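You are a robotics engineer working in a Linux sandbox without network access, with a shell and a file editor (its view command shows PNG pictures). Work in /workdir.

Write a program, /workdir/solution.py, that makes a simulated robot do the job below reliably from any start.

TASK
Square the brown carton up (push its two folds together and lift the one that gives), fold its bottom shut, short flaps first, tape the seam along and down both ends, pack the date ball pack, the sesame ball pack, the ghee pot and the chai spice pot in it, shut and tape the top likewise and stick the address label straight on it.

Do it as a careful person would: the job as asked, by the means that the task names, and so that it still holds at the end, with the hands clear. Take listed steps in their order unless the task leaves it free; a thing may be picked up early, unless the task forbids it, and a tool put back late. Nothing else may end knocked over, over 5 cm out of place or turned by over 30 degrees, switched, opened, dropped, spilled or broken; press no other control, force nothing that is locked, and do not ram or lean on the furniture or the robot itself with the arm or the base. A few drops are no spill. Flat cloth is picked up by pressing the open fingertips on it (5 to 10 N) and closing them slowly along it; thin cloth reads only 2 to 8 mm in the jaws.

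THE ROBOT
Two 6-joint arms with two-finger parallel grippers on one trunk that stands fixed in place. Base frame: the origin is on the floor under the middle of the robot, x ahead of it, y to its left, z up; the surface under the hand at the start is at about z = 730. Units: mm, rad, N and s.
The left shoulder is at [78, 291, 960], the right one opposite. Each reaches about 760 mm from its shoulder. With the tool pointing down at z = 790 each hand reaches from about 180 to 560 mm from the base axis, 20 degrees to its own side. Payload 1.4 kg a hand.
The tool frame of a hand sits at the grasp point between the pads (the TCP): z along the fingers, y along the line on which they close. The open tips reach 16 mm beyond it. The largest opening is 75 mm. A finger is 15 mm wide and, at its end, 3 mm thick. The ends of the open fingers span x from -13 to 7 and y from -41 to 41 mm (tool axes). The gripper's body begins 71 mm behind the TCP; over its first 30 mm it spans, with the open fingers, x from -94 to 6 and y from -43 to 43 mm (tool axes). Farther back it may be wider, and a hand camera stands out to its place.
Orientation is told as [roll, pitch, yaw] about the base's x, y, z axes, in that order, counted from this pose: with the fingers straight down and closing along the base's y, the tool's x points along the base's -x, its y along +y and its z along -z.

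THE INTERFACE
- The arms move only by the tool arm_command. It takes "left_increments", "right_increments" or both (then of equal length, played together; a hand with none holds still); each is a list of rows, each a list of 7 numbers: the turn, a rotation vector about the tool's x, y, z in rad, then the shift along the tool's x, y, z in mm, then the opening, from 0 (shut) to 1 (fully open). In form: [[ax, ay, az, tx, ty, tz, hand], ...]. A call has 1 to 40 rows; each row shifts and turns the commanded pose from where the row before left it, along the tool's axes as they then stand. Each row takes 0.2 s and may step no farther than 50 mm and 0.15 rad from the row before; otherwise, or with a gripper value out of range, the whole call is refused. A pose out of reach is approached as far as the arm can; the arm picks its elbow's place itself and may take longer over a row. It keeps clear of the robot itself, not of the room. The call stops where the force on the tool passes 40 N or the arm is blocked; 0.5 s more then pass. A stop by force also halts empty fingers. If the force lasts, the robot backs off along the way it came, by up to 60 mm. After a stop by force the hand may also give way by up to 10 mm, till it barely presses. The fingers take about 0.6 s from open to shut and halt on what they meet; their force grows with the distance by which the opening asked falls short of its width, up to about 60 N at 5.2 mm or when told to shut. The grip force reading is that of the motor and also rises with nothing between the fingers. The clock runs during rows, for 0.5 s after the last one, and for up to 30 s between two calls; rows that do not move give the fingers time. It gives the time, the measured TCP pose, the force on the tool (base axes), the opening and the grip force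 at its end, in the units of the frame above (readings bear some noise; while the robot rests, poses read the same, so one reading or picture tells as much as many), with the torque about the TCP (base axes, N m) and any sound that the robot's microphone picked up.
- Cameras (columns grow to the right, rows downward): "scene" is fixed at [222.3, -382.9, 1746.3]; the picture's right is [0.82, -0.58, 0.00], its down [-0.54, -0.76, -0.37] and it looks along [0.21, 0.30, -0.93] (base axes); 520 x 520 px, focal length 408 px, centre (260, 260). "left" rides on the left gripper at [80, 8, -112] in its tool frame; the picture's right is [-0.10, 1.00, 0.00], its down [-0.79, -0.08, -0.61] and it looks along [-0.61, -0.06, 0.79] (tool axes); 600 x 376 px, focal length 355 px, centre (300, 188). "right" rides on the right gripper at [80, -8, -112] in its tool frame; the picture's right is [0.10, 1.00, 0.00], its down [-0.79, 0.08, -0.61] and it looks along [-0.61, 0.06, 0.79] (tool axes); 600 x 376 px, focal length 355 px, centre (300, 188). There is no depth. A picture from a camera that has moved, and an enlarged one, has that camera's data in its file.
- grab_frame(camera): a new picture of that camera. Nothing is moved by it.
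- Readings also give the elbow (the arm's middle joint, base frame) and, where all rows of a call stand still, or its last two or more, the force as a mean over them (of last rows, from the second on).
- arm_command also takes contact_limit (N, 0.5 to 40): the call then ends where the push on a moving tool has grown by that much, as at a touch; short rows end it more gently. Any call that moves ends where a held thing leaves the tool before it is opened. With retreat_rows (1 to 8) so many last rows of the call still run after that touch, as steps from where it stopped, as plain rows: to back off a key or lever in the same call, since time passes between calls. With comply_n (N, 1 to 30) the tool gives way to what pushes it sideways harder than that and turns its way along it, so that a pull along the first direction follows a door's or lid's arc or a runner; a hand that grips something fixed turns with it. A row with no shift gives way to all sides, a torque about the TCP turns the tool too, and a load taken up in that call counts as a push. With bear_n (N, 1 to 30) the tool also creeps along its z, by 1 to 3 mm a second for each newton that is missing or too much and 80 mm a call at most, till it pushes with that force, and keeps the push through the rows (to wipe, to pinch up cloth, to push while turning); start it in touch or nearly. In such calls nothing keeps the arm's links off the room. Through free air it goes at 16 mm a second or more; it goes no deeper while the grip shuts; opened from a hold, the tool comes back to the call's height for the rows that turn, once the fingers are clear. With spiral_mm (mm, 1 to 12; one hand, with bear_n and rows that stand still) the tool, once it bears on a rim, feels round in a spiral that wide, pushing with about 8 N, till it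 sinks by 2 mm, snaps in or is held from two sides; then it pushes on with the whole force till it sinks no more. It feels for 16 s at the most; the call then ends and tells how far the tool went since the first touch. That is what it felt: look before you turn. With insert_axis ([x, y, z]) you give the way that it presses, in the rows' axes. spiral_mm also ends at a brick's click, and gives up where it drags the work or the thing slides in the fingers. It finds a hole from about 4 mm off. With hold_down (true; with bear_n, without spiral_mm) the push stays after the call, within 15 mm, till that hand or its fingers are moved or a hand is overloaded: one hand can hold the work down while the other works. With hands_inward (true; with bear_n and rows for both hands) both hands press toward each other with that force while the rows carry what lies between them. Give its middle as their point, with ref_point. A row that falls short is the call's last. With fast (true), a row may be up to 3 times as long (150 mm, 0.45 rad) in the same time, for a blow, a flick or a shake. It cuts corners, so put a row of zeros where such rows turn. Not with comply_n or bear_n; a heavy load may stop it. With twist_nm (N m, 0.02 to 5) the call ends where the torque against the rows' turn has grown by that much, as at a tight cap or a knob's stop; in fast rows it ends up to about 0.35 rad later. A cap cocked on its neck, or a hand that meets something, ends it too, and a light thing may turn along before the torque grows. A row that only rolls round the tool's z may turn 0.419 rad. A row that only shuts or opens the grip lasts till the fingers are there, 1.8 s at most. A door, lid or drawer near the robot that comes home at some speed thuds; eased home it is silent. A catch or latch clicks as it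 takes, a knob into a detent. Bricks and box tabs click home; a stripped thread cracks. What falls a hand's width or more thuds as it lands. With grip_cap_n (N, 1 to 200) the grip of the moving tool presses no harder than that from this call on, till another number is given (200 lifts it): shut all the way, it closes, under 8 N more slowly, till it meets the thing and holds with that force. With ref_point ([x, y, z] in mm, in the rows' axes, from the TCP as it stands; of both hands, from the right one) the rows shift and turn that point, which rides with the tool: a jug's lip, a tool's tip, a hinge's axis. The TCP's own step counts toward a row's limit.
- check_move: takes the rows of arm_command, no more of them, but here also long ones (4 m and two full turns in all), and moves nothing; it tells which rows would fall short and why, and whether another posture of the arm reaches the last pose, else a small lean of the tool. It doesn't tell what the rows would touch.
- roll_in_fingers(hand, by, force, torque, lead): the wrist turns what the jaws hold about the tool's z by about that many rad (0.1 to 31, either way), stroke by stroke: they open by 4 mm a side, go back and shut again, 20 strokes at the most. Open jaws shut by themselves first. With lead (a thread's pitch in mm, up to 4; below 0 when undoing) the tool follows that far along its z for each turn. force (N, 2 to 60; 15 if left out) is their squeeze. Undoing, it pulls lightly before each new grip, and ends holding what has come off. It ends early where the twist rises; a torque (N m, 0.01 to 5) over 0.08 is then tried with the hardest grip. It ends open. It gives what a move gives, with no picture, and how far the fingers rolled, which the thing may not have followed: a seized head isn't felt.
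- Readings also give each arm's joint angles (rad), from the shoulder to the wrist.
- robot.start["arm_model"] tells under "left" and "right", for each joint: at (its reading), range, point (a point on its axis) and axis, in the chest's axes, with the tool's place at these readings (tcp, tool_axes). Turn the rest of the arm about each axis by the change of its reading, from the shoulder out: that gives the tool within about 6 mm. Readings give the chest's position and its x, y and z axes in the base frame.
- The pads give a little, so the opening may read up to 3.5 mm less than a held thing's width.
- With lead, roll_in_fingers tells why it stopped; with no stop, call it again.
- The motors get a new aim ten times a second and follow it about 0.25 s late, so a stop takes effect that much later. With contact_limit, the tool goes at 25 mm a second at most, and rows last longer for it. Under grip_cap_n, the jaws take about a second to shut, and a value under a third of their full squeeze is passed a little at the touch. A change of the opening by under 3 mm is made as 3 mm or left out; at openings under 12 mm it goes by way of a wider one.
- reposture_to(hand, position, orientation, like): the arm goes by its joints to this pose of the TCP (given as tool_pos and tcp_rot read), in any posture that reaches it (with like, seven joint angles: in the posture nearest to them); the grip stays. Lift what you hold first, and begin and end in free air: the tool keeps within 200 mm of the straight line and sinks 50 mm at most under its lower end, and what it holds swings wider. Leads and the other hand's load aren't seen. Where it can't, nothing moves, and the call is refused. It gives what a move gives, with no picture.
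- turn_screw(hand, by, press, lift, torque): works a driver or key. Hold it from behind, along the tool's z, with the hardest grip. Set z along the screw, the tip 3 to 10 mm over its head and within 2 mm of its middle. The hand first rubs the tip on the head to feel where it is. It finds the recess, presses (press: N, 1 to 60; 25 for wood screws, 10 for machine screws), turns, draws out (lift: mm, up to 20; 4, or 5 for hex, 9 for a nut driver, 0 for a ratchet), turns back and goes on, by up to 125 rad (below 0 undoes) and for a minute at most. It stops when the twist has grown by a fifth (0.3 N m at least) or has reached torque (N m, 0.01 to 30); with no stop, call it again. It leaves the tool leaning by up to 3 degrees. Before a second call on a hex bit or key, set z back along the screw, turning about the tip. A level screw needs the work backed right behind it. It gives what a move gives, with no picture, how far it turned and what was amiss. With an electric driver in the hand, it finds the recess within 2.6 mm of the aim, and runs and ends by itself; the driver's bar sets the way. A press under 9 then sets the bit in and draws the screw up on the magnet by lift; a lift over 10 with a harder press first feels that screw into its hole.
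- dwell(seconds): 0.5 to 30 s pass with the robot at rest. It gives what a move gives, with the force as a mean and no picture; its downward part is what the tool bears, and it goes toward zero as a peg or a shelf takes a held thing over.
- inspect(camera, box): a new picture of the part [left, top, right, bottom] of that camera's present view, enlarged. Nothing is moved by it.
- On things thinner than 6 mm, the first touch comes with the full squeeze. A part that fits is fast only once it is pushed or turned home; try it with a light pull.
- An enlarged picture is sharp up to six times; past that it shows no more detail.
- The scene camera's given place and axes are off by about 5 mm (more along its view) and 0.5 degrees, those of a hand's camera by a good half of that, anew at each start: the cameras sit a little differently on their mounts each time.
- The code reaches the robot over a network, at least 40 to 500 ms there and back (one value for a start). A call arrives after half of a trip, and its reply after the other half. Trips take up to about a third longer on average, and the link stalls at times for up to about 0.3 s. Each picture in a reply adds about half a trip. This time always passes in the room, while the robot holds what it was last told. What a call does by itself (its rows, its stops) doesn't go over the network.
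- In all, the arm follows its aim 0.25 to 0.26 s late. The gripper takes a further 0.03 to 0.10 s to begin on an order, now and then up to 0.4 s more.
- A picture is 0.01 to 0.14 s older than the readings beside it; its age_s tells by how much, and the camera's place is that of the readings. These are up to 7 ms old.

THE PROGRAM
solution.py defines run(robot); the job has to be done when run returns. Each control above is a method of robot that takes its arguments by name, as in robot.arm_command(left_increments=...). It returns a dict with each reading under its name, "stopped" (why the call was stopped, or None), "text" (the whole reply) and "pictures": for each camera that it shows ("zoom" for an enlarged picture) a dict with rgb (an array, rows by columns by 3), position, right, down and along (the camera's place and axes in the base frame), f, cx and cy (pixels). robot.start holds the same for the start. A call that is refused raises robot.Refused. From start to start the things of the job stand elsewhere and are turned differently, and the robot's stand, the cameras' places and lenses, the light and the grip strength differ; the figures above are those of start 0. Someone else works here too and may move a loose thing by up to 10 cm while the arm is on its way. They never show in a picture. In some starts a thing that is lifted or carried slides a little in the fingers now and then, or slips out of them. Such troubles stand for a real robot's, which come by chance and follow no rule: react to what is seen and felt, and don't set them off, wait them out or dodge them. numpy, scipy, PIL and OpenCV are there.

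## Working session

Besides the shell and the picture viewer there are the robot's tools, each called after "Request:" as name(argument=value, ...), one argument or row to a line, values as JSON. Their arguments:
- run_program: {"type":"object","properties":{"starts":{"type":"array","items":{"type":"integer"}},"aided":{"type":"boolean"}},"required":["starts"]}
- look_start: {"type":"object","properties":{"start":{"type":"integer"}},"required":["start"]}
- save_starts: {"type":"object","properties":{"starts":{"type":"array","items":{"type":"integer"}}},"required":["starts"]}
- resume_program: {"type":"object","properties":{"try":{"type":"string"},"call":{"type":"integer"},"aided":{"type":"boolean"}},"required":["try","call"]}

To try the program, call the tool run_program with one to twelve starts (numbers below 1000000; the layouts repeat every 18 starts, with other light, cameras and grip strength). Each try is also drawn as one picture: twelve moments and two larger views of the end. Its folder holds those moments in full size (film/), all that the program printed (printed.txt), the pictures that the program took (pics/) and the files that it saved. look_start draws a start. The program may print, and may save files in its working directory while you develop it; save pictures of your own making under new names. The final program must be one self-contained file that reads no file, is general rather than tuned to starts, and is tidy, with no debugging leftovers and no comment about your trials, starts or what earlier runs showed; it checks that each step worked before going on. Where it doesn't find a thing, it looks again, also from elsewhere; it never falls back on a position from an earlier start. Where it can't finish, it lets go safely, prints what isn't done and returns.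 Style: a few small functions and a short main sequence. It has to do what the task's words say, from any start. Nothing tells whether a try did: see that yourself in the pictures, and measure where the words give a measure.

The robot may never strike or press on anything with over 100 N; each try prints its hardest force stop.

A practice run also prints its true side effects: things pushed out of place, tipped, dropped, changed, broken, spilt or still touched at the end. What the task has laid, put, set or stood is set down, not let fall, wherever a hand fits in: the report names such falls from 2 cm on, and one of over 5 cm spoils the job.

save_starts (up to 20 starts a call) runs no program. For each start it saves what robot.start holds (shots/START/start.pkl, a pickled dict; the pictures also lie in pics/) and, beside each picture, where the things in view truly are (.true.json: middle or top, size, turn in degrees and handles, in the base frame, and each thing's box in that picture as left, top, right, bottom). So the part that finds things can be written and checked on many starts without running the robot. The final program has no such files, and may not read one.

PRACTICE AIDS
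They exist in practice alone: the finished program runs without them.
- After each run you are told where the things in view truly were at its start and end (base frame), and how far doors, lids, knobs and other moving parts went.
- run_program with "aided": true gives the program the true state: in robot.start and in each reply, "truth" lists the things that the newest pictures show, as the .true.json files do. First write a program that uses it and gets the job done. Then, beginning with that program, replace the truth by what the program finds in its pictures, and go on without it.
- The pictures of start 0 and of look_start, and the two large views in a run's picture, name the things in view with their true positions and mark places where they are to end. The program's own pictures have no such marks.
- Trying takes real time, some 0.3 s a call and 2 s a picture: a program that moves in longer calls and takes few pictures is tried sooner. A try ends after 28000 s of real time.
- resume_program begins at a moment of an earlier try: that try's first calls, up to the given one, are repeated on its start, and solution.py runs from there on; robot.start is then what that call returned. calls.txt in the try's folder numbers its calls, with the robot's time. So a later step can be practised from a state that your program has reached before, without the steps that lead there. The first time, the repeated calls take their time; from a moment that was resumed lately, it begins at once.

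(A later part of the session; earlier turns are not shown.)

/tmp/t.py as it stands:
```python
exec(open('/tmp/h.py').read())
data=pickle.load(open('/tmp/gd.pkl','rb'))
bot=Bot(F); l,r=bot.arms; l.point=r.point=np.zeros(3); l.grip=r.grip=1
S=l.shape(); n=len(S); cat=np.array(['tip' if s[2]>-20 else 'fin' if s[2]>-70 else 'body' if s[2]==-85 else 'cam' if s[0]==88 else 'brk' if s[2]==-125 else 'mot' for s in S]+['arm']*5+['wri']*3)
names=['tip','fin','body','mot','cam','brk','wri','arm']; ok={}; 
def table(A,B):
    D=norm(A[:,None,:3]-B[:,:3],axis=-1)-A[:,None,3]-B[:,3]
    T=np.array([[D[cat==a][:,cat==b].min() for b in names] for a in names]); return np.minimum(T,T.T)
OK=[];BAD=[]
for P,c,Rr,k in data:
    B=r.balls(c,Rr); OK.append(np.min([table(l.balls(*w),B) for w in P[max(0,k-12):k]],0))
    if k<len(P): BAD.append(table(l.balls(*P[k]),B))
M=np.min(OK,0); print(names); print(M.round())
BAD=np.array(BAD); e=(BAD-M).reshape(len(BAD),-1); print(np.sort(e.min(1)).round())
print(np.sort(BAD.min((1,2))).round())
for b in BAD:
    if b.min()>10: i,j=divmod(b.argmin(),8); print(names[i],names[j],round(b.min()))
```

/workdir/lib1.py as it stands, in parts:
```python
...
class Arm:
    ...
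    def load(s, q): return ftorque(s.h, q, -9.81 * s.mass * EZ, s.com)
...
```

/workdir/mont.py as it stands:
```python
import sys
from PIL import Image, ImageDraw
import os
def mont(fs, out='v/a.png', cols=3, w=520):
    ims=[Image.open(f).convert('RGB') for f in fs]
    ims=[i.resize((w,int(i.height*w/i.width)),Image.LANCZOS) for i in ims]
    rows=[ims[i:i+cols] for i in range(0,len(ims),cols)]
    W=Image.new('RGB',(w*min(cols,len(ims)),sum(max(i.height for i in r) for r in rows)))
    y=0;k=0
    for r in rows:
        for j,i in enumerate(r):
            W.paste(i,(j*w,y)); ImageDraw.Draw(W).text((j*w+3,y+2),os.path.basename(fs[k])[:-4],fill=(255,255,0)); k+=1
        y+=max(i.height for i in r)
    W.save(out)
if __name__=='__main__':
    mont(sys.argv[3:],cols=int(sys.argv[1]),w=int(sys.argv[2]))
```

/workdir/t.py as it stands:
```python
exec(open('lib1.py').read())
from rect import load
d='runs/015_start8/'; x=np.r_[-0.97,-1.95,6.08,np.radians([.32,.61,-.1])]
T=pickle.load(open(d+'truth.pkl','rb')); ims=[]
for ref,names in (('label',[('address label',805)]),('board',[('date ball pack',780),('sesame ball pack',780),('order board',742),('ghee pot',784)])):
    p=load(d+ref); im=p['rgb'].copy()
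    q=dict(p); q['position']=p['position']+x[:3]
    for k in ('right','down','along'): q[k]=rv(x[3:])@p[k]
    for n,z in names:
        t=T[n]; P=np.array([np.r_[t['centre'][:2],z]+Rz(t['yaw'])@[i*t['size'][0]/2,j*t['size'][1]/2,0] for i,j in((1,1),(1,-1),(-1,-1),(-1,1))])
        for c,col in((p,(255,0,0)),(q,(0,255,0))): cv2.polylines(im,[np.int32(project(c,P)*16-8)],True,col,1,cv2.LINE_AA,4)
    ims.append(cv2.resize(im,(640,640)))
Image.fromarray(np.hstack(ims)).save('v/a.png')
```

```bash
cd /workdir && cat src/b_bot.py && cat src/d_job.py && cat src/z_dev.py && cat exp.py && cat mk.sh
```

```text
# ---------------------------------------------------------------- motion

TABLE = 730


class Bot:
    """Both arms, and the boxes that stand for what is around them."""

    def __init__(self, robot):
        self.robot = robot
        self.arms = self.left, self.right = Arm('left', robot.start), Arm('right', robot.start)
        self.things = {'table': [box((500, 0, TABLE - 100), (900, 2000, 200))],
                       'stand': [box((0, 0, 790), (320, 920, 200))],
                       'wall': [box((500, 640, 1000), (1500, 200, 1000))]}
        self.carton = None

    def boxes(self, *but):
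        found = dict(self.things, carton=self.carton.boxes() if self.carton else [])
        return [b for name, boxes in found.items() if name not in but for b in boxes]

    def other(self, arm):
        other = self.right if arm is self.left else self.left
        return other.room(*other.goal, other.force)

    def move(self, plans, step=25):
        """Play waypoints (p, R, force, grip; what is left out stays) on one or both arms. False if stopped."""
        rows = {arm: [] for arm in plans}
        for ways in zip(*plans.values()):
            ends = [(way.get('p', arm.goal[0]), way.get('R', arm.goal[1]), way.get('force', arm.force) * np.ones(3))
                    for arm, way in zip(plans, ways)]
            count = max(row_count(arm, end, step) for arm, end in zip(plans, ends))
            for arm, way, end in zip(plans, ways, ends):
                arm.grip = way.get('grip', arm.grip)
                rows[arm] += make_rows(arm, end, count)
        for i in range(0, len(rows[arm]), 40):
            reply = self.robot.arm_command(**{arm.hand + '_increments': rows[arm][i:i + 40] for arm in plans})
            for arm in self.arms:
                arm.read(reply)
            if reply['stopped'] or 'out of reach' in reply['text']:
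                for arm in plans:
                    arm.restart()
                return False
        return True

    def go(self, arm, step=25, **way):
        return self.move({arm: [way]}, step)

    def settle(self, *arms, times=2):
        """Work off what the soft joints lag behind their goal."""
        for _ in range(times):
            for arm in arms:
                arm.correct()
            self.move({arm: [{}] for arm in arms})

    def follow(self, plans, within=3.5, step=8):
        """Go through waypoints one at a time, making up for the load. False where one cannot be reached."""
        for ways in zip(*plans.values()):
            for _ in range(4):
                if not self.move({arm: [way] for arm, way in zip(plans, ways)}, step):
                    return False
                lag = max([arm.correct(way.get('bear', np.zeros(3))) for arm, way in zip(plans, ways)])
                if lag < within:
                    break
            if lag > 3 * within:
                return False
        return True

    def relax(self, *arms):
        for arm in arms:
            arm.trim = np.zeros(6)
        self.move({arm: [dict(force=0)] for arm in arms}, 12)

    def travel(self, arm, p, R, grip=None, but=()):
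        """Go through free air, around everything known."""
        arm.trim, arm.force = np.zeros(6), np.zeros(3)
        arm.grip = arm.grip if grip is None else grip
        for _ in range(2):
            if self.move({arm: route(arm, p, R, self.boxes(*but), self.other(arm))}, 40):
                return
        raise Failed(f'the {arm.hand} arm is held up')

    def park(self, *arms):
        for arm in arms:
            arm.use(TIP)
            turn = Rz(5 if arm.side > 0 else -50)
            self.travel(arm, shoulder(arm.side) + turn @ [260, 0, -10], turn @ DOWN)


def row_count(arm, end, step):
    p, R = arm.aim(*end)
    return int(max(norm(p - arm.command[0]) / step, norm(end[0] - arm.goal[0]) / step,
                   norm(rotvec(arm.command[1].T @ R)) / .12)) + 1


def make_rows(arm, end, count):
    """Increments that take the arm evenly from its goal and force to new ones."""
    (p0, R0), f0, (p1, R1, f1) = arm.goal, arm.force, end
    aim = arm.aim(p0, R0, f0)
    shift, turn, rows = arm.command[0] - aim[0], rotvec(arm.command[1] @ aim[1].T), []
    for k in np.arange(1, count + 1) / count:
        p, R = arm.aim(p0 + k * (p1 - p0), R0 @ rot(k * rotvec(R0.T @ R1)), f0 + k * (f1 - f0))
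        p, R = p + (1 - k) * shift, rot((1 - k) * turn) @ R
        last, axes = arm.command
        parts = int(max(norm(p - last) / 48, norm(rotvec(axes.T @ R)) / .145)) + 1
        part = rotvec(axes.T @ R) / parts
        rows += [[*part, *(axes @ rot(i * part)).T @ (p - last) / parts, arm.grip] for i in range(parts)]
        arm.command = p, R
    arm.goal, arm.force = (p1, R1), f1
    return np.array(rows).tolist()


# ---------------------------------------------------------------- the carton

WALLS = (112, 76.5)          # middle of the end walls and of the long walls
HINGES = (48, 52)            # height of the short and of the long flaps' creases
FLAP = 74
SHORT, LONG = 0, 1


class Carton:
    """A squared carton. Its axes run along it, across it and toward the end that is being shut."""

    def __init__(self, centre, axes):
        self.centre, self.axes = centre, axes
        self.angles = {(end, kind, side): 0. for end in (1, -1) for kind in (SHORT, LONG) for side in (1, -1)}

    def at(self, *local):
        return self.centre + self.axes @ np.array(local, float)

    def flap(self, kind, side, angle, end=1):
        """The middle of a flap's crease, the way the flap points, and its outward normal."""
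        out, up = side * self.axes[:, kind], end * self.axes[:, 2]
        return self.centre + WALLS[kind] * out + HINGES[kind] * up, arc(angle, up, -out), arc(angle, out, up)

    def boxes(self, angles=()):
        walls = [box(self.at(112 * s, 0, 0), (4, 156, 100), self.axes) for s in (1, -1)] \
            + [box(self.at(0, 76.5 * s, 0), (228, 4, 104), self.axes) for s in (1, -1)]
        for (end, kind, side), angle in {**self.angles, **dict(angles)}.items():
            crease, along, normal = self.flap(kind, side, angle, end)
            walls.append(box(crease + FLAP / 2 * along, (FLAP, (146, 218)[kind], 4), frame(along, normal)))
        return walls


# ---------------------------------------------------------------- folding

def finger(side, opening):
    return TIP + [0, side * (opening / 2 + 1.5), 0]


def orient_pair(plans, turns=(TURNS, TURNS)):
    """Orient two hands that work at the same time, each out of the other's way."""
    first, second = plans
    for way, mate in zip(plans[first], plans[second]):
        home = unit(unit((shoulder(second.side) - mate['p']) * [1, 1, 0]) + EZ)
        way['others'] = [(*(mate['p'] + d * home), d / 4 - 15) for d in (30, 70, 120, 180)]
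    for i, (arm, other) in enumerate(((first, second), (second, first), (first, second))):
        cost = orient(arm, plans[arm], turns[i % 2])
        for way, mate in zip(plans[other], plans[arm]):
            way['others'] = arm.room(mate['p'], mate['R'], mate['force'], mate.get('grip'))
    return cost


def flap_way(bot, kind, side, angle, radius, force=0, shift=0, off=5, grip=0, both=False):
    """A fingertip on a flap's outer face."""
    carton = bot.carton
    crease, along, normal = carton.flap(kind, side, angle)
    folded = {(1, kind, s): angle for s in ((1, -1) if both else (side,))}
    return dict(p=crease + radius * along + shift * carton.axes[:, 1 - kind] + off * normal, force=-force * normal,
                grip=grip, boxes=bot.boxes('carton') + carton.boxes(folded))


def straddle(carton, side, tilts, lean=0):
    """Tool axes whose fingers close across the carton, the +y finger toward one long wall."""
    return np.array([carton.axes @ Rz(90 - 90 * side) @ Rx(-lean) @ Ry(-tilt) @ DOWN for tilt in tilts])


def fold_short_flaps(bot, start):
    """Fold both at once; a crease springs back, so they go far beyond level."""
    plans = {}
    for arm, end in ((bot.left, 135), (bot.right, 163)):
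        arm.use(TIP)
        angles = [start, *np.linspace(start, 120, 6), (120 + end) / 2, end]
        plans[arm] = [flap_way(bot, SHORT, arm.side, a, 55, min(2 * i, 4), off=5 if i else 24, both=True)
                      for i, a in enumerate(angles)]
    orient_pair(plans)
    for arm, ways in plans.items():
        bot.travel(arm, ways[0]['p'], ways[0]['R'], 0)
    bot.settle(*plans)
    bot.follow({arm: ways[1:] + [{}] for arm, ways in plans.items()})
    bot.relax(*plans)
    bot.move({arm: [dict(way, force=0) for way in ways[:3:-1]] for arm, ways in plans.items()}, 12)
    bot.move({arm: [dict(p=arm.goal[0] - 50 * arm.goal[1][:, 2])] for arm in plans})
    bot.carton.angles.update({(1, SHORT, 1): 77, (1, SHORT, -1): 92})


def fold_long_flaps(bot):
    """Each is folded while the other hand backs the opposite wall. The left hand ends holding both down."""
    carton, (left, right) = bot.carton, bot.arms
    across = carton.axes[:, 1]
    left.use(finger(-1, 62))
    brace = [dict(flap_way(bot, SHORT, 1, a, 35, f, -15, off, 62 / 75), boxes=bot.boxes('carton'))
             for a, f, off in ((77, 0, 30), (80, 0, 4), (105, 5, 3))]
    orient(left, brace, straddle(carton, -1, range(30, 65, 5))); report(left, brace)
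    R = brace[0]['R']
    bot.park(right)
    bot.travel(left, brace[0]['p'] - 75 * R[:, 2] - 8 * across, R, 62 / 75)
    bot.go(left, p=brace[0]['p'] - 8 * across)
    bot.settle(left, times=1)
    bot.follow({left: brace[1:]})
    carton.angles[1, SHORT, 1] = 100
    show(bot, left); peek(bot, name='brace')

    right.use(finger(-1, 66))
    angles = (0, 0, 8, 18, 30, 45, 60, 75, 88)
    near = [dict(flap_way(bot, LONG, 1, a, 57, min(3 * i, 7), 62, 4 if i else 22, 66 / 75), others=bot.other(right))
            for i, a in enumerate(angles)]
    orient(right, near, straddle(carton, 1, range(-30, 45, 5), 20)); report(right, near)
    bot.travel(right, near[0]['p'], near[0]['R'], 66 / 75)
    bot.settle(right)
    for way, a in zip(near[1:], angles[1:]):
        bot.follow({right: [way], left: [dict(force=brace[-1]['force'] - (way['force'] @ across) * across)]})
        show(bot, left, right); peek(bot, name=f'n{a}')
    carton.angles[1, LONG, 1] = 88
    keep(bot)


def fold_far_flap(bot):
    carton, (left, right) = bot.carton, bot.arms
    across = carton.axes[:, 1]
    right.trim *= 0
    for radius in (50, 43, 36):
        right.use(finger(-1, radius + 8))
        bot.go(right, 4, **flap_way(bot, LONG, 1, 90, radius, 11, 62, 2, (radius + 8) / 75))
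    bot.relax(left)
    bot.go(left, p=left.goal[0] - 95 * left.goal[1][:, 2] - 6 * across)
    carton.angles[1, SHORT, 1] = 88
    left.use(TIP)
    angles = (0, 0, 8, 18, 30, 45, 60, 75, 88)
    far = [flap_way(bot, LONG, -1, a, 60, min(2.6 * i, 7.5), 62, 5 if i else 24) for i, a in enumerate(angles)]
    for way in far:
        way['others'] = right.room(*right.goal, -11 * EZ - (way['force'] @ across) * across)
    orient(left, far); report(left, far[::4])
    bot.travel(left, far[0]['p'], far[0]['R'], 0)
    bot.settle(left)
    for way, a in zip(far[1:], angles[1:]):
        bot.follow({left: [way], right: [dict(force=-11 * EZ - (way['force'] @ across) * across, bear=EZ)]})
        show(bot, left, right); peek(bot, name=f'n{a}')
    bot.relax(left, right)
    bot.move({arm: [dict(p=arm.goal[0] + 65 * EZ + 30 * side * across)] for arm, side in ((left, -1), (right, 1))}, 10)
    carton.angles.update({(1, LONG, side): 46 for side in (1, -1)})


def hold_flaps(bot, shift=55):
    """Press both long flaps shut with the left hand's open fingers."""
    carton, left = bot.carton, bot.left
    left.use(TIP)
    ways = [dict(p=carton.at(shift, 0, 54 + h), force=-f * EZ, grip=g / 75, boxes=bot.boxes('carton'))
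            for h, f, g in ((70, 0, 75), (40, 1, 75), (25, 6, 66), (12, 12, 54), (0, 18, 46))]
    orient(left, ways, straddle(carton, -1, range(15, 65, 5))); report(left, ways[::4])
    bot.travel(left, ways[0]['p'], ways[0]['R'], 1)
    bot.settle(left, times=1)
    for way in ways[1:]:
        bot.follow({left: [dict(way, bear=EZ)]}); show(bot, left); peek(bot)
    carton.angles.update({(1, LONG, side): 90 for side in (1, -1)})


# ================================================================ development harness
import sys, types, pickle, time
from PIL import Image
np.set_printoptions(precision=1, suppress=True, linewidth=160)
r_ = np.radians
CAL8 = {'left': np.r_[r_([-.91, .42, -.03, 3.83, -1.68, 1.41]), 10.5, -.7, -.9, r_([.73, -.94])],
        'right': np.r_[r_([.38, .56, -.43, 3.77, -1.65, -.51]), 16.3, -9.5, -8.2, r_([.19, -.96])]}


class Proxy:
    def __init__(s, robot):
        s.robot, s.start, s.n, s.Refused, s.truth, s.last = robot, robot.start, 0, robot.Refused, robot.start.get('truth'), robot.start
        s.scene = robot.start.get('pictures', {}).get('scene')

    def __getattr__(s, name):
        def call(**k):
            r = getattr(s.robot, name)(**k); s.n += 1
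            if r.get('pictures'): s.truth = r.get('truth')
            if name == 'arm_command':
                s.last = r
                for l in r['text'].split('\n'):
                    if l and not l.startswith(('clock', 'left_', 'right_', 'chest', 'left joints', 'right joints', 'stops so far')): print('  !!', s.n, l[:200])
            return r
        return call


def register():
    m = types.ModuleType('sol'); m.__dict__.update(globals()); sys.modules['sol'] = m
    for v in list(globals().values()):
        if isinstance(v, type) and v.__module__ == Bot.__module__ and v is not Bot: v.__module__ = 'sol'
    Bot.__module__ = 'sol'


def keep(bot, tag=''):
    d = {k: v for k, v in bot.__dict__.items() if k != 'robot'}
    pickle.dump((d, bot.robot.n, bot.robot.scene), open(f'ck{bot.robot.n}.pkl', 'wb')); print('KEPT', bot.robot.n, tag, 'clock', bot.robot.last.get('clock'))


def restore(robot, f):
    register(); bot = Bot.__new__(Bot); d, n, sc = pickle.load(open('/workdir/runs/' + f, 'rb'))
    bot.__dict__.update(d); bot.robot = Proxy(robot); bot.robot.n, bot.robot.scene = n, sc
    return bot


def show(bot, *arms, tag=''):
    for a in arms:
        p, R = a.pose(); print(bot.robot.n, tag, a.hand[0], p, 'e', p - a.goal[0], np.degrees(rotvec(R @ a.goal[1].T)), 'F', a.felt(), 'o', a.opening)


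def told(R):
    z = R[:, 2]; return f'tilt {np.degrees(np.arccos(-z[2])):.0f} az {heading(z):.0f} yaw {np.degrees(Rotation.from_matrix(R @ DOWN).as_euler("xyz")[2]):.0f}'


def report(arm, ways):
    for w in ways:
        print('   ', arm.hand[0], w['p'], told(w['R']), f"m {arm.margin(w['p'], w['R'], w.get('force', np.zeros(3))):.2f} s {arm.slack(**w):.0f}")


def save(p, n):
    Image.fromarray(p['rgb']).save(n + '.png'); pickle.dump({k: v for k, v in p.items() if k != 'rgb'}, open(n + '.pkl', 'wb'))


def dproject(pc, P):
    d = np.asarray(P, float) - pc['position']; w = d @ pc['along']
    return np.stack([pc['cx'] + pc['f'] * (d @ pc['right']) / w, pc['cy'] + pc['f'] * (d @ pc['down']) / w], -1)


def peek(bot, P=(420, -150, 850), name=None, size=520):
    pc = bot.robot.scene; u, v = dproject(pc, P); k = size / 2 * pc['f'] / ((np.array(P) - pc['position']) @ pc['along'])
    p = bot.robot.inspect(camera='scene', box=[int(max(0, u - k)), int(max(0, v - k)), int(min(520, u + k)), int(min(520, v + k))])['pictures']['zoom']
    if name: save(p, name)
    o = []
    for t in bot.robot.truth or []:
        n = t['name']
        if n == 'brown carton': o.insert(0, f"C{[int(x) for x in t['centre']]} y{t['yaw']:.0f} t{t['tilt']}")
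        elif 'now' in t and 'carton' in n: w = n.split()[2:]; o.append(w[0][0] + w[1][0].upper() + f"{t['now']:.0f}")
    print('  T', bot.robot.n, name or '', ' '.join(sorted(o)))


def true_things(bot, n):
    import json, glob
    T = {}
    for f in sorted(glob.glob(f'/workdir/shots/{n}/pics/*.true.json')):
        for t in json.load(open(f))['things']: T.setdefault(t['name'], t)
    for k, t in T.items():
        if 'carton' not in k and 'centre' in t and 'size' in t: bot.things[k] = [box(t['centre'], t['size'], Rz(t['yaw']))]
    t = T['address label']; G = Rz(t['yaw']); v = G[:, 1] * np.sign(G[0, 1])
    bot.things['feeder'] = [box(np.r_[t['centre'][:2], 767] + 26 * v, (120, 118, 75), G)]
    bot.things['leaflet'] = [box([615 + 76 + 5, -190, 730 + 131], (8, 420, 304), Ry(30))]
    return T


def adopt(robot, f, n):
    register(); bot = Bot(Proxy(robot)); x = pickle.load(open('/workdir/runs/' + f, 'rb')); bot.robot.n = n; bot.robot.scene = x[3]
    for a, d in zip(bot.arms, x):
        a.errors = CAL8[a.hand]; a.restart(); a.command = d['cmd']; a.grip = d['g']
    true_things(bot, 8); return bot


def true_carton(bot, name=None):
    """Set the carton's pose and flap angles from the truth."""
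    c = bot.carton; peek(bot, c.centre, name); T = {t['name'][13:]: t for t in bot.robot.truth or [] if t['name'].startswith('brown carton')}
    if not T: return
    A, B = [], []
    for w, (kind, side) in dict(front=(1, -1), back=(1, 1), left=(0, -1), right=(0, 1)).items():
        for e, end in dict(bottom=-1, top=1).items():
            t = T.get(f'{w} {e} flap')
            if t: A.append(np.eye(3)[kind] * side * WALLS[kind] + end * HINGES[kind] * EZ); B.append(t['pivot']); t['a'] = A[-1]
        t = T.get(f'{w} wall' if w != 'front' else '')
        if t: A.append(np.eye(3)[kind] * side * WALLS[kind]); B.append(t['centre'])
    A, B = np.array(A), np.array(B); best = None
    for m in (1, -1):
        R, res = Rotation.align_vectors(B - B.mean(0), (A - A.mean(0)) * [m, 1, 1])
        if best is None or res < best[0] - 1e-6: best = res, R.as_matrix(), m
    res, R, m = best; centre = B.mean(0) - R @ (A.mean(0) * [m, 1, 1])
    S = np.diag(np.sign(np.diag(R.T @ c.axes))); S[1, 1] = S[0, 0] * S[2, 2]
    print('   carton moved', centre - c.centre, np.degrees(rotvec(R @ S @ c.axes.T)), f'res {res:.1f}')
    c.centre, c.axes = centre, R @ S
    for t in T.values():
        if 'a' in t:
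            v = S @ (t['a'] * [m, 1, 1]); kind = int(v[1] != 0); c.angles[int(np.sign(v[2])), kind, int(np.sign(v[kind]))] = t['now']
def run(robot):
    bot = restore(robot, '040_start8/ck148.pkl'); l, r = bot.arms
    fold_far_flap(bot); true_carton(bot, 'open'); keep(bot)
    bot.park(r); hold_flaps(bot); true_carton(bot, 'held'); keep(bot)
#!/bin/bash
cd /workdir; cat src/a_core.py src/b_bot.py $(ls src/c_*.py 2>/dev/null) src/d_job.py src/z_dev.py exp.py > solution.py
```

```bash
cd /workdir; cat dry.py; cat /tmp/h.py; ls runs | tail -30; ls runs/044_start8
```

```text
"""Dry run of solution.py against an ideal robot; no physics."""
import sys, pickle, numpy as np, os, time
os.makedirs('/tmp/dry', exist_ok=True); src = open('/workdir/solution.py').read(); os.chdir('/tmp/dry')
G = {'__name__': 'dry'}; exec(compile(src, '/workdir/solution.py', 'exec'), G)
N = int(sys.argv[1]) if len(sys.argv) > 1 else 8
class Fake:
    Refused = KeyError
    def __init__(s): s.start = pickle.load(open(f'/workdir/shots/{N}/start.pkl', 'rb')); s.bot = None; s.rows = 0
    def reply(s, **k):
        r = dict(s.start); r['text'] = 'clock: 0'; r['stopped'] = None; r['truth'] = None
        s.rows += max([len(v) for n, v in k.items() if 'increments' in n] + [0]) + 3; r['clock'] = round(s.rows * .2)
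        for a in s.bot.arms:
            q = a.motors(*a.goal, a.force)[0]; p, R = G['chain'](a.side, q)[:2]
            r[a.hand + '_joint angles'] = np.insert(q, 2, 0); r[a.hand + '_tool_pos'] = p; r[a.hand + '_tcp_rot'] = G['Rotation'].from_matrix(R @ G['DOWN']).as_euler('xyz')
            r[a.hand + '_opening'] = max(75 * a.grip, 22 if a.mass else 0)
        r['pictures'] = {k: s.start['pictures']['scene'] for k in ('zoom', 'scene', 'left', 'right')}
        return r
    def __getattr__(s, n): return s.reply
f = Fake()
G['Bot'].robot = property(lambda s: s.__dict__['robot'], lambda s, v: (s.__dict__.__setitem__('robot', v), setattr(f, 'bot', s))[0])
G['show'] = G['peek'] = G['save'] = lambda *a, **k: None
G['DRY'] = True
t = time.time(); G['run'](f); print('dry time', round(time.time() - t, 1), 'sim', f.rows * .2)
import pickle,numpy as np,os
src=open('/workdir/solution.py').read(); exec(compile(src,'s','exec'))
class F: start=pickle.load(open('/workdir/shots/8/start.pkl','rb')); Refused=KeyError
015_start8
016_start8
017_start8
018_start8
019_start8
020_start8
021_start8
022_start8
023_start8
024_start8
025_start8
026_start8
027_start8
028_start8
029_start8
030_start8
031_start8
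032_start8
033_start8
034_start8
035_start8
036_start8
037_start8
038_start8
039_start8
040_start8
041_start8
042_start8
043_start8
044_start8
calls.txt
ck181.pkl
ck194.pkl
film
film.png
held.pkl
held.png
n0.pkl
n0.png
n18.pkl
n18.png
n30.pkl
n30.png
n45.pkl
n45.png
n60.pkl
n60.png
n75.pkl
n75.png
n8.pkl
n8.png
n88.pkl
n88.png
open.pkl
open.png
pics
printed.txt
solution.py
```

View /workdir/start0/pics/000_scene.png

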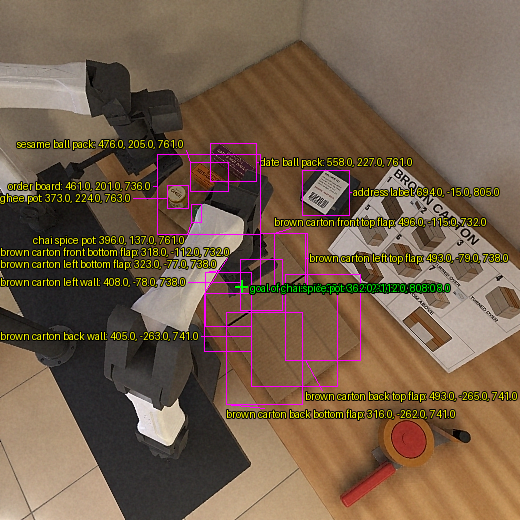

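View /workdir/runs/044_start8/held.png

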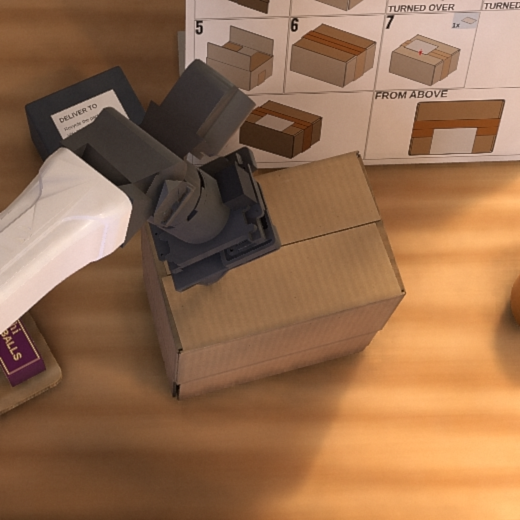

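```bash
cd /workdir && python3 - <<'E'
import json,glob
for f in sorted(glob.glob('shots/8/pics/*scene*.true.json')):
    d=json.load(open(f))
    print({k:v for k,v in d.items() if k!='things'})
    for t in d['things']: print({k:v for k,v in t.items() if k!='box'})
E
cat t2.py | head -60; ls runs/016_start8 runs/020_start8
```

```text
{'time_s': 0.0}
{'name': 'brown carton', 'centre': [397.0, -88.0, 732.0], 'size': [220.0, 101.0, 4.0], 'yaw': -104.0, 'tilt': 0, 'foot_top_z': [730.0, 733.0]}
{'name': 'date ball pack', 'centre': [422.0, 142.0, 761.0], 'size': [135.0, 42.0, 38.0], 'yaw': -153.0, 'tilt': 0, 'foot_top_z': [742.0, 780.0]}
{'name': 'brown carton inside', 'top': [354.0, -77.0, 808.0], 'size': [208.0, 138.0], 'yaw': -104.0}
{'name': 'sesame ball pack', 'centre': [383.0, 217.0, 761.0], 'size': [135.0, 42.0, 38.0], 'yaw': -153.0, 'tilt': 0, 'foot_top_z': [742.0, 780.0]}
{'name': 'ghee pot', 'centre': [380.0, 322.0, 763.0], 'size': [50.0, 50.0, 42.0], 'yaw': -153.0, 'tilt': 0, 'foot_top_z': [742.0, 784.0]}
{'name': 'chai spice pot', 'centre': [300.0, 281.0, 761.0], 'size': [50.0, 50.0, 38.0], 'yaw': -153.0, 'tilt': 0, 'foot_top_z': [742.0, 780.0]}
{'name': 'address label', 'centre': [612.0, 22.0, 805.0], 'size': [76.0, 114.0, 0.0], 'yaw': -66.0, 'tilt': 0, 'foot_top_z': [804.0, 806.0]}
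{'name': 'order board', 'centre': [376.0, 231.0, 736.0], 'size': [170.0, 270.0, 12.0], 'yaw': -153.0, 'tilt': 0, 'foot_top_z': [730.0, 742.0]}
{'name': 'brown carton front bottom flap', 'centre': [311.0, -66.0, 732.0], 'handles': [[291.0, -24.0, 732.0]], 'moves': 'turns', 'axis': [0.25, 0.97, 0.0], 'pivot': [348.0, -75.0, 732.0], 'now': 0.0, 'shut_open': [90.0, 0.0]}
{'name': 'brown carton left bottom flap', 'centre': [323.0, -33.0, 738.0], 'handles': [[288.0, -49.0, 739.0]], 'moves': 'turns', 'axis': [-0.25, -0.97, 0.03], 'pivot': [360.0, -42.0, 738.0], 'now': 0.0, 'shut_open': [90.0, 0.0]}
{'name': 'brown carton left wall', 'centre': [405.0, -54.0, 738.0], 'moves': 'turns', 'axis': [-0.97, 0.25, 0.0], 'pivot': [387.0, -126.0, 739.0], 'now': 2.0, 'shut_open': [90.0, 0.0]}
{'name': 'brown carton back bottom flap', 'centre': [273.0, -211.0, 741.0], 'handles': [[236.0, -238.0, 741.0]], 'moves': 'turns', 'axis': [-0.25, -0.97, 0.0], 'pivot': [310.0, -220.0, 741.0], 'now': 0.0, 'shut_open': [90.0, 0.0]}
{'name': 'brown carton back wall', 'centre': [360.0, -233.0, 741.0], 'moves': 'turns', 'axis': [-0.97, 0.25, 0.0], 'pivot': [332.0, -340.0, 739.0], 'now': 178.0, 'shut_open': [90.0, 0.0]}
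{'name': 'brown carton left top flap', 'centre': [488.0, -75.0, 738.0], 'handles': [[517.0, -82.0, 738.0]], 'moves': 'turns', 'axis': [0.25, 0.97, -0.03], 'pivot': [451.0, -65.0, 738.0], 'now': 0.0, 'shut_open': [90.0, 0.0]}
{'name': 'brown carton front top flap', 'centre': [483.0, -110.0, 732.0], 'handles': [[512.0, -117.0, 732.0]], 'moves': 'turns', 'axis': [-0.25, -0.97, 0.0], 'pivot': [446.0, -100.0, 732.0], 'now': 0.0, 'shut_open': [90.0, 0.0]}
{'name': 'brown carton back top flap', 'centre': [446.0, -255.0, 741.0], 'handles': [[474.0, -262.0, 741.0]], 'moves': 'turns', 'axis': [0.25, 0.97, 0.0], 'pivot': [409.0, -246.0, 741.0], 'now': 0.0, 'shut_open': [90.0, 0.0]}
from t import *
for beta in (0, 20, 35):
  for yaw in (90, 105, 120, 135):
    print('beta', beta, 'yaw', yaw, ' | '.join(' '.join('%4.0f' % (100 * min(ev('right', poses((x, y), yaw, H, beta, -42, 1))[0].min() for H in (905, 835))) for x in (360, 400, 440, 480)) for y in (-100, -180, -260)))
print(ev('right', poses((420, -180), 105, 905, 20, -42, 1))); print(np.round(ev('right', poses((420, -180), 105, 835, 20, -42, 1))[0], 2).tolist())
runs/016_start8:
calls.txt
film
film.png
g0.pkl
g0.png
g1.pkl
g1.png
g2.pkl
g2.png
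g3.pkl
g3.png
g5.pkl
g5.png
pics
printed.txt
solution.py
st18.pkl
st27.pkl

runs/020_start8:
calls.txt
film
film.png
g0.pkl
g0.png
g1.pkl
g1.png
g2.pkl
g2.png
pics
printed.txt
solution.py
```

```bash
cd /workdir && cat t.py; sed -n '/def run/,$p' runs/016_start8/solution.py; cat runs/016_start8/printed.txt | head -60; python3 mont.py 3 520 runs/016_start8/g0.png runs/016_start8/g1.png runs/016_start8/g3.png runs/020_start8/g0.png runs/020_start8/g1.png runs/020_start8/g2.png
```

```text
exec(open('lib1.py').read())
from rect import load
d='runs/015_start8/'; x=np.r_[-0.97,-1.95,6.08,np.radians([.32,.61,-.1])]
T=pickle.load(open(d+'truth.pkl','rb')); ims=[]
for ref,names in (('label',[('address label',805)]),('board',[('date ball pack',780),('sesame ball pack',780),('order board',742),('ghee pot',784)])):
    p=load(d+ref); im=p['rgb'].copy()
    q=dict(p); q['position']=p['position']+x[:3]
    for k in ('right','down','along'): q[k]=rv(x[3:])@p[k]
    for n,z in names:
        t=T[n]; P=np.array([np.r_[t['centre'][:2],z]+Rz(t['yaw'])@[i*t['size'][0]/2,j*t['size'][1]/2,0] for i,j in((1,1),(1,-1),(-1,-1),(-1,1))])
        for c,col in((p,(255,0,0)),(q,(0,255,0))): cv2.polylines(im,[np.int32(project(c,P)*16-8)],True,col,1,cv2.LINE_AA,4)
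    ims.append(cv2.resize(im,(640,640)))
Image.fromarray(np.hstack(ims)).save('v/a.png')
def run(robot):
    b = Bot(robot, OFF8); a = b.R
    G = Rz(0); g = np.array([395, -492, 759.]) + G @ GRIP; R = G @ GT
    a.use([0, 0, 0])
    b.go(a, g + 90 * ez, R, 0.7); b.go(a, g + 20 * ez); b.settle(a); b.go(a, g); b.settle(a); b.show(a); b.snap('right', 'g0')
    b.go(a, g=0); b.go(a, g=0)
    a.mass = 0.5; a.com = GT.T @ (np.array([25, 0, 0]) - GRIP)
    b.go(a, g + 150 * ez); b.show(a); b.snap('right', 'g1')
    a.use(GT.T @ (ROLLER - GRIP))
    G = gunframe(170, 160); t = Rz(170)[:, 0]; S = np.array([470, -140, 742 + 12.])
    b.go(a, S + 120 * ez, G @ GT); b.show(a)
    b.go(a, S + 15 * ez); b.show(a); b.settle(a); b.show(a)
    b.go(b.L, [430, 90, 860], Rz(-90) @ Ry(-35) @ R0)
    b.zoom(S + 60 * ez, 300); ptruth(b); b.keep()
    b.go(a, S, F=[0, 0, -3], step=4); b.show(a)
    b.go(a, S, F=[0, 0, -8], step=4); b.show(a)
    b.snap('left', 'g2')
    for i in range(1, 5):
        b.go(a, S + 25 * i * t, step=5); b.show(a)
    b.snap('left', 'g3')
    b.zoom(S + 60 * t + 30 * ez, 300, 'g5'); ptruth(b); b.keep()
7  r [ 339.5 -504.8  754.6] e [-5.5  3.7 -4.4] [ 0.5  1.3 -0.2] F [ 0.1 -0.   0.2] o 53.0
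11  r [ 346.3 -507.2  908.4] e [ 1.3  1.3 -0.6] [-0.1 -0.2  0.5] F [-1.6  0.5  0.6] o 21.8
13  r [ 470.1 -138.2  874.6] e [0.1 1.8 0.6] [ 0.1 -0.3  0.3] F [-0.6 -0.3 -0.1] o 21.8
14  r [ 470.9 -138.5  772.7] e [0.9 1.5 3.7] [ 0.1 -0.5  0.1] F [ 0.3  0.5 -1.4] o 21.8
16  r [ 469.1 -138.6  768.7] e [-0.9  1.4 -0.3] [0.1 0.  0.1] F [-0.3 -0.1 -0.5] o 21.8
[('red tape gun', [489.0, -143.0, 915.0], [750.0, 1081.0], [[440.0, -135.0, 996.0]])]
KEPT 18
19  r [ 473.2 -137.9  758.9] e [3.2 2.1 4.9] [ 0.1 -0.8  0.3] F [ 0.5  0.5 -4.3] o 21.8
20  r [ 476.3 -138.2  761. ] e [6.3 1.8 7. ] [ 0.4 -1.4  0.4] F [  1.1   0.6 -10.1] o 21.8
22  r [ 463.1 -137.5  762.6] e [17.7 -1.8  8.6] [-0.3 -3.   0.5] F [-0.1  0.  -8.8] o 21.8
23  r [ 439.6 -134.4  762.2] e [18.9 -3.1  8.2] [-0.7 -3.4  0.3] F [-0.5 -0.1 -8.3] o 21.8
24  r [ 416.6 -129.1  762.9] e [20.4 -2.2  8.9] [-0.8 -3.6  0.3] F [-0.9 -0.3 -7.6] o 21.8
25  r [ 391.1 -125.5  763.2] e [19.6 -2.9  9.2] [-0.7 -3.3  0.1] F [-0.1  0.4 -8.8] o 21.8
[('red tape gun', [403.0, -132.0, 904.0], [738.0, 1070.0], [[350.0, -122.0, 983.0]])]
KEPT 27
```

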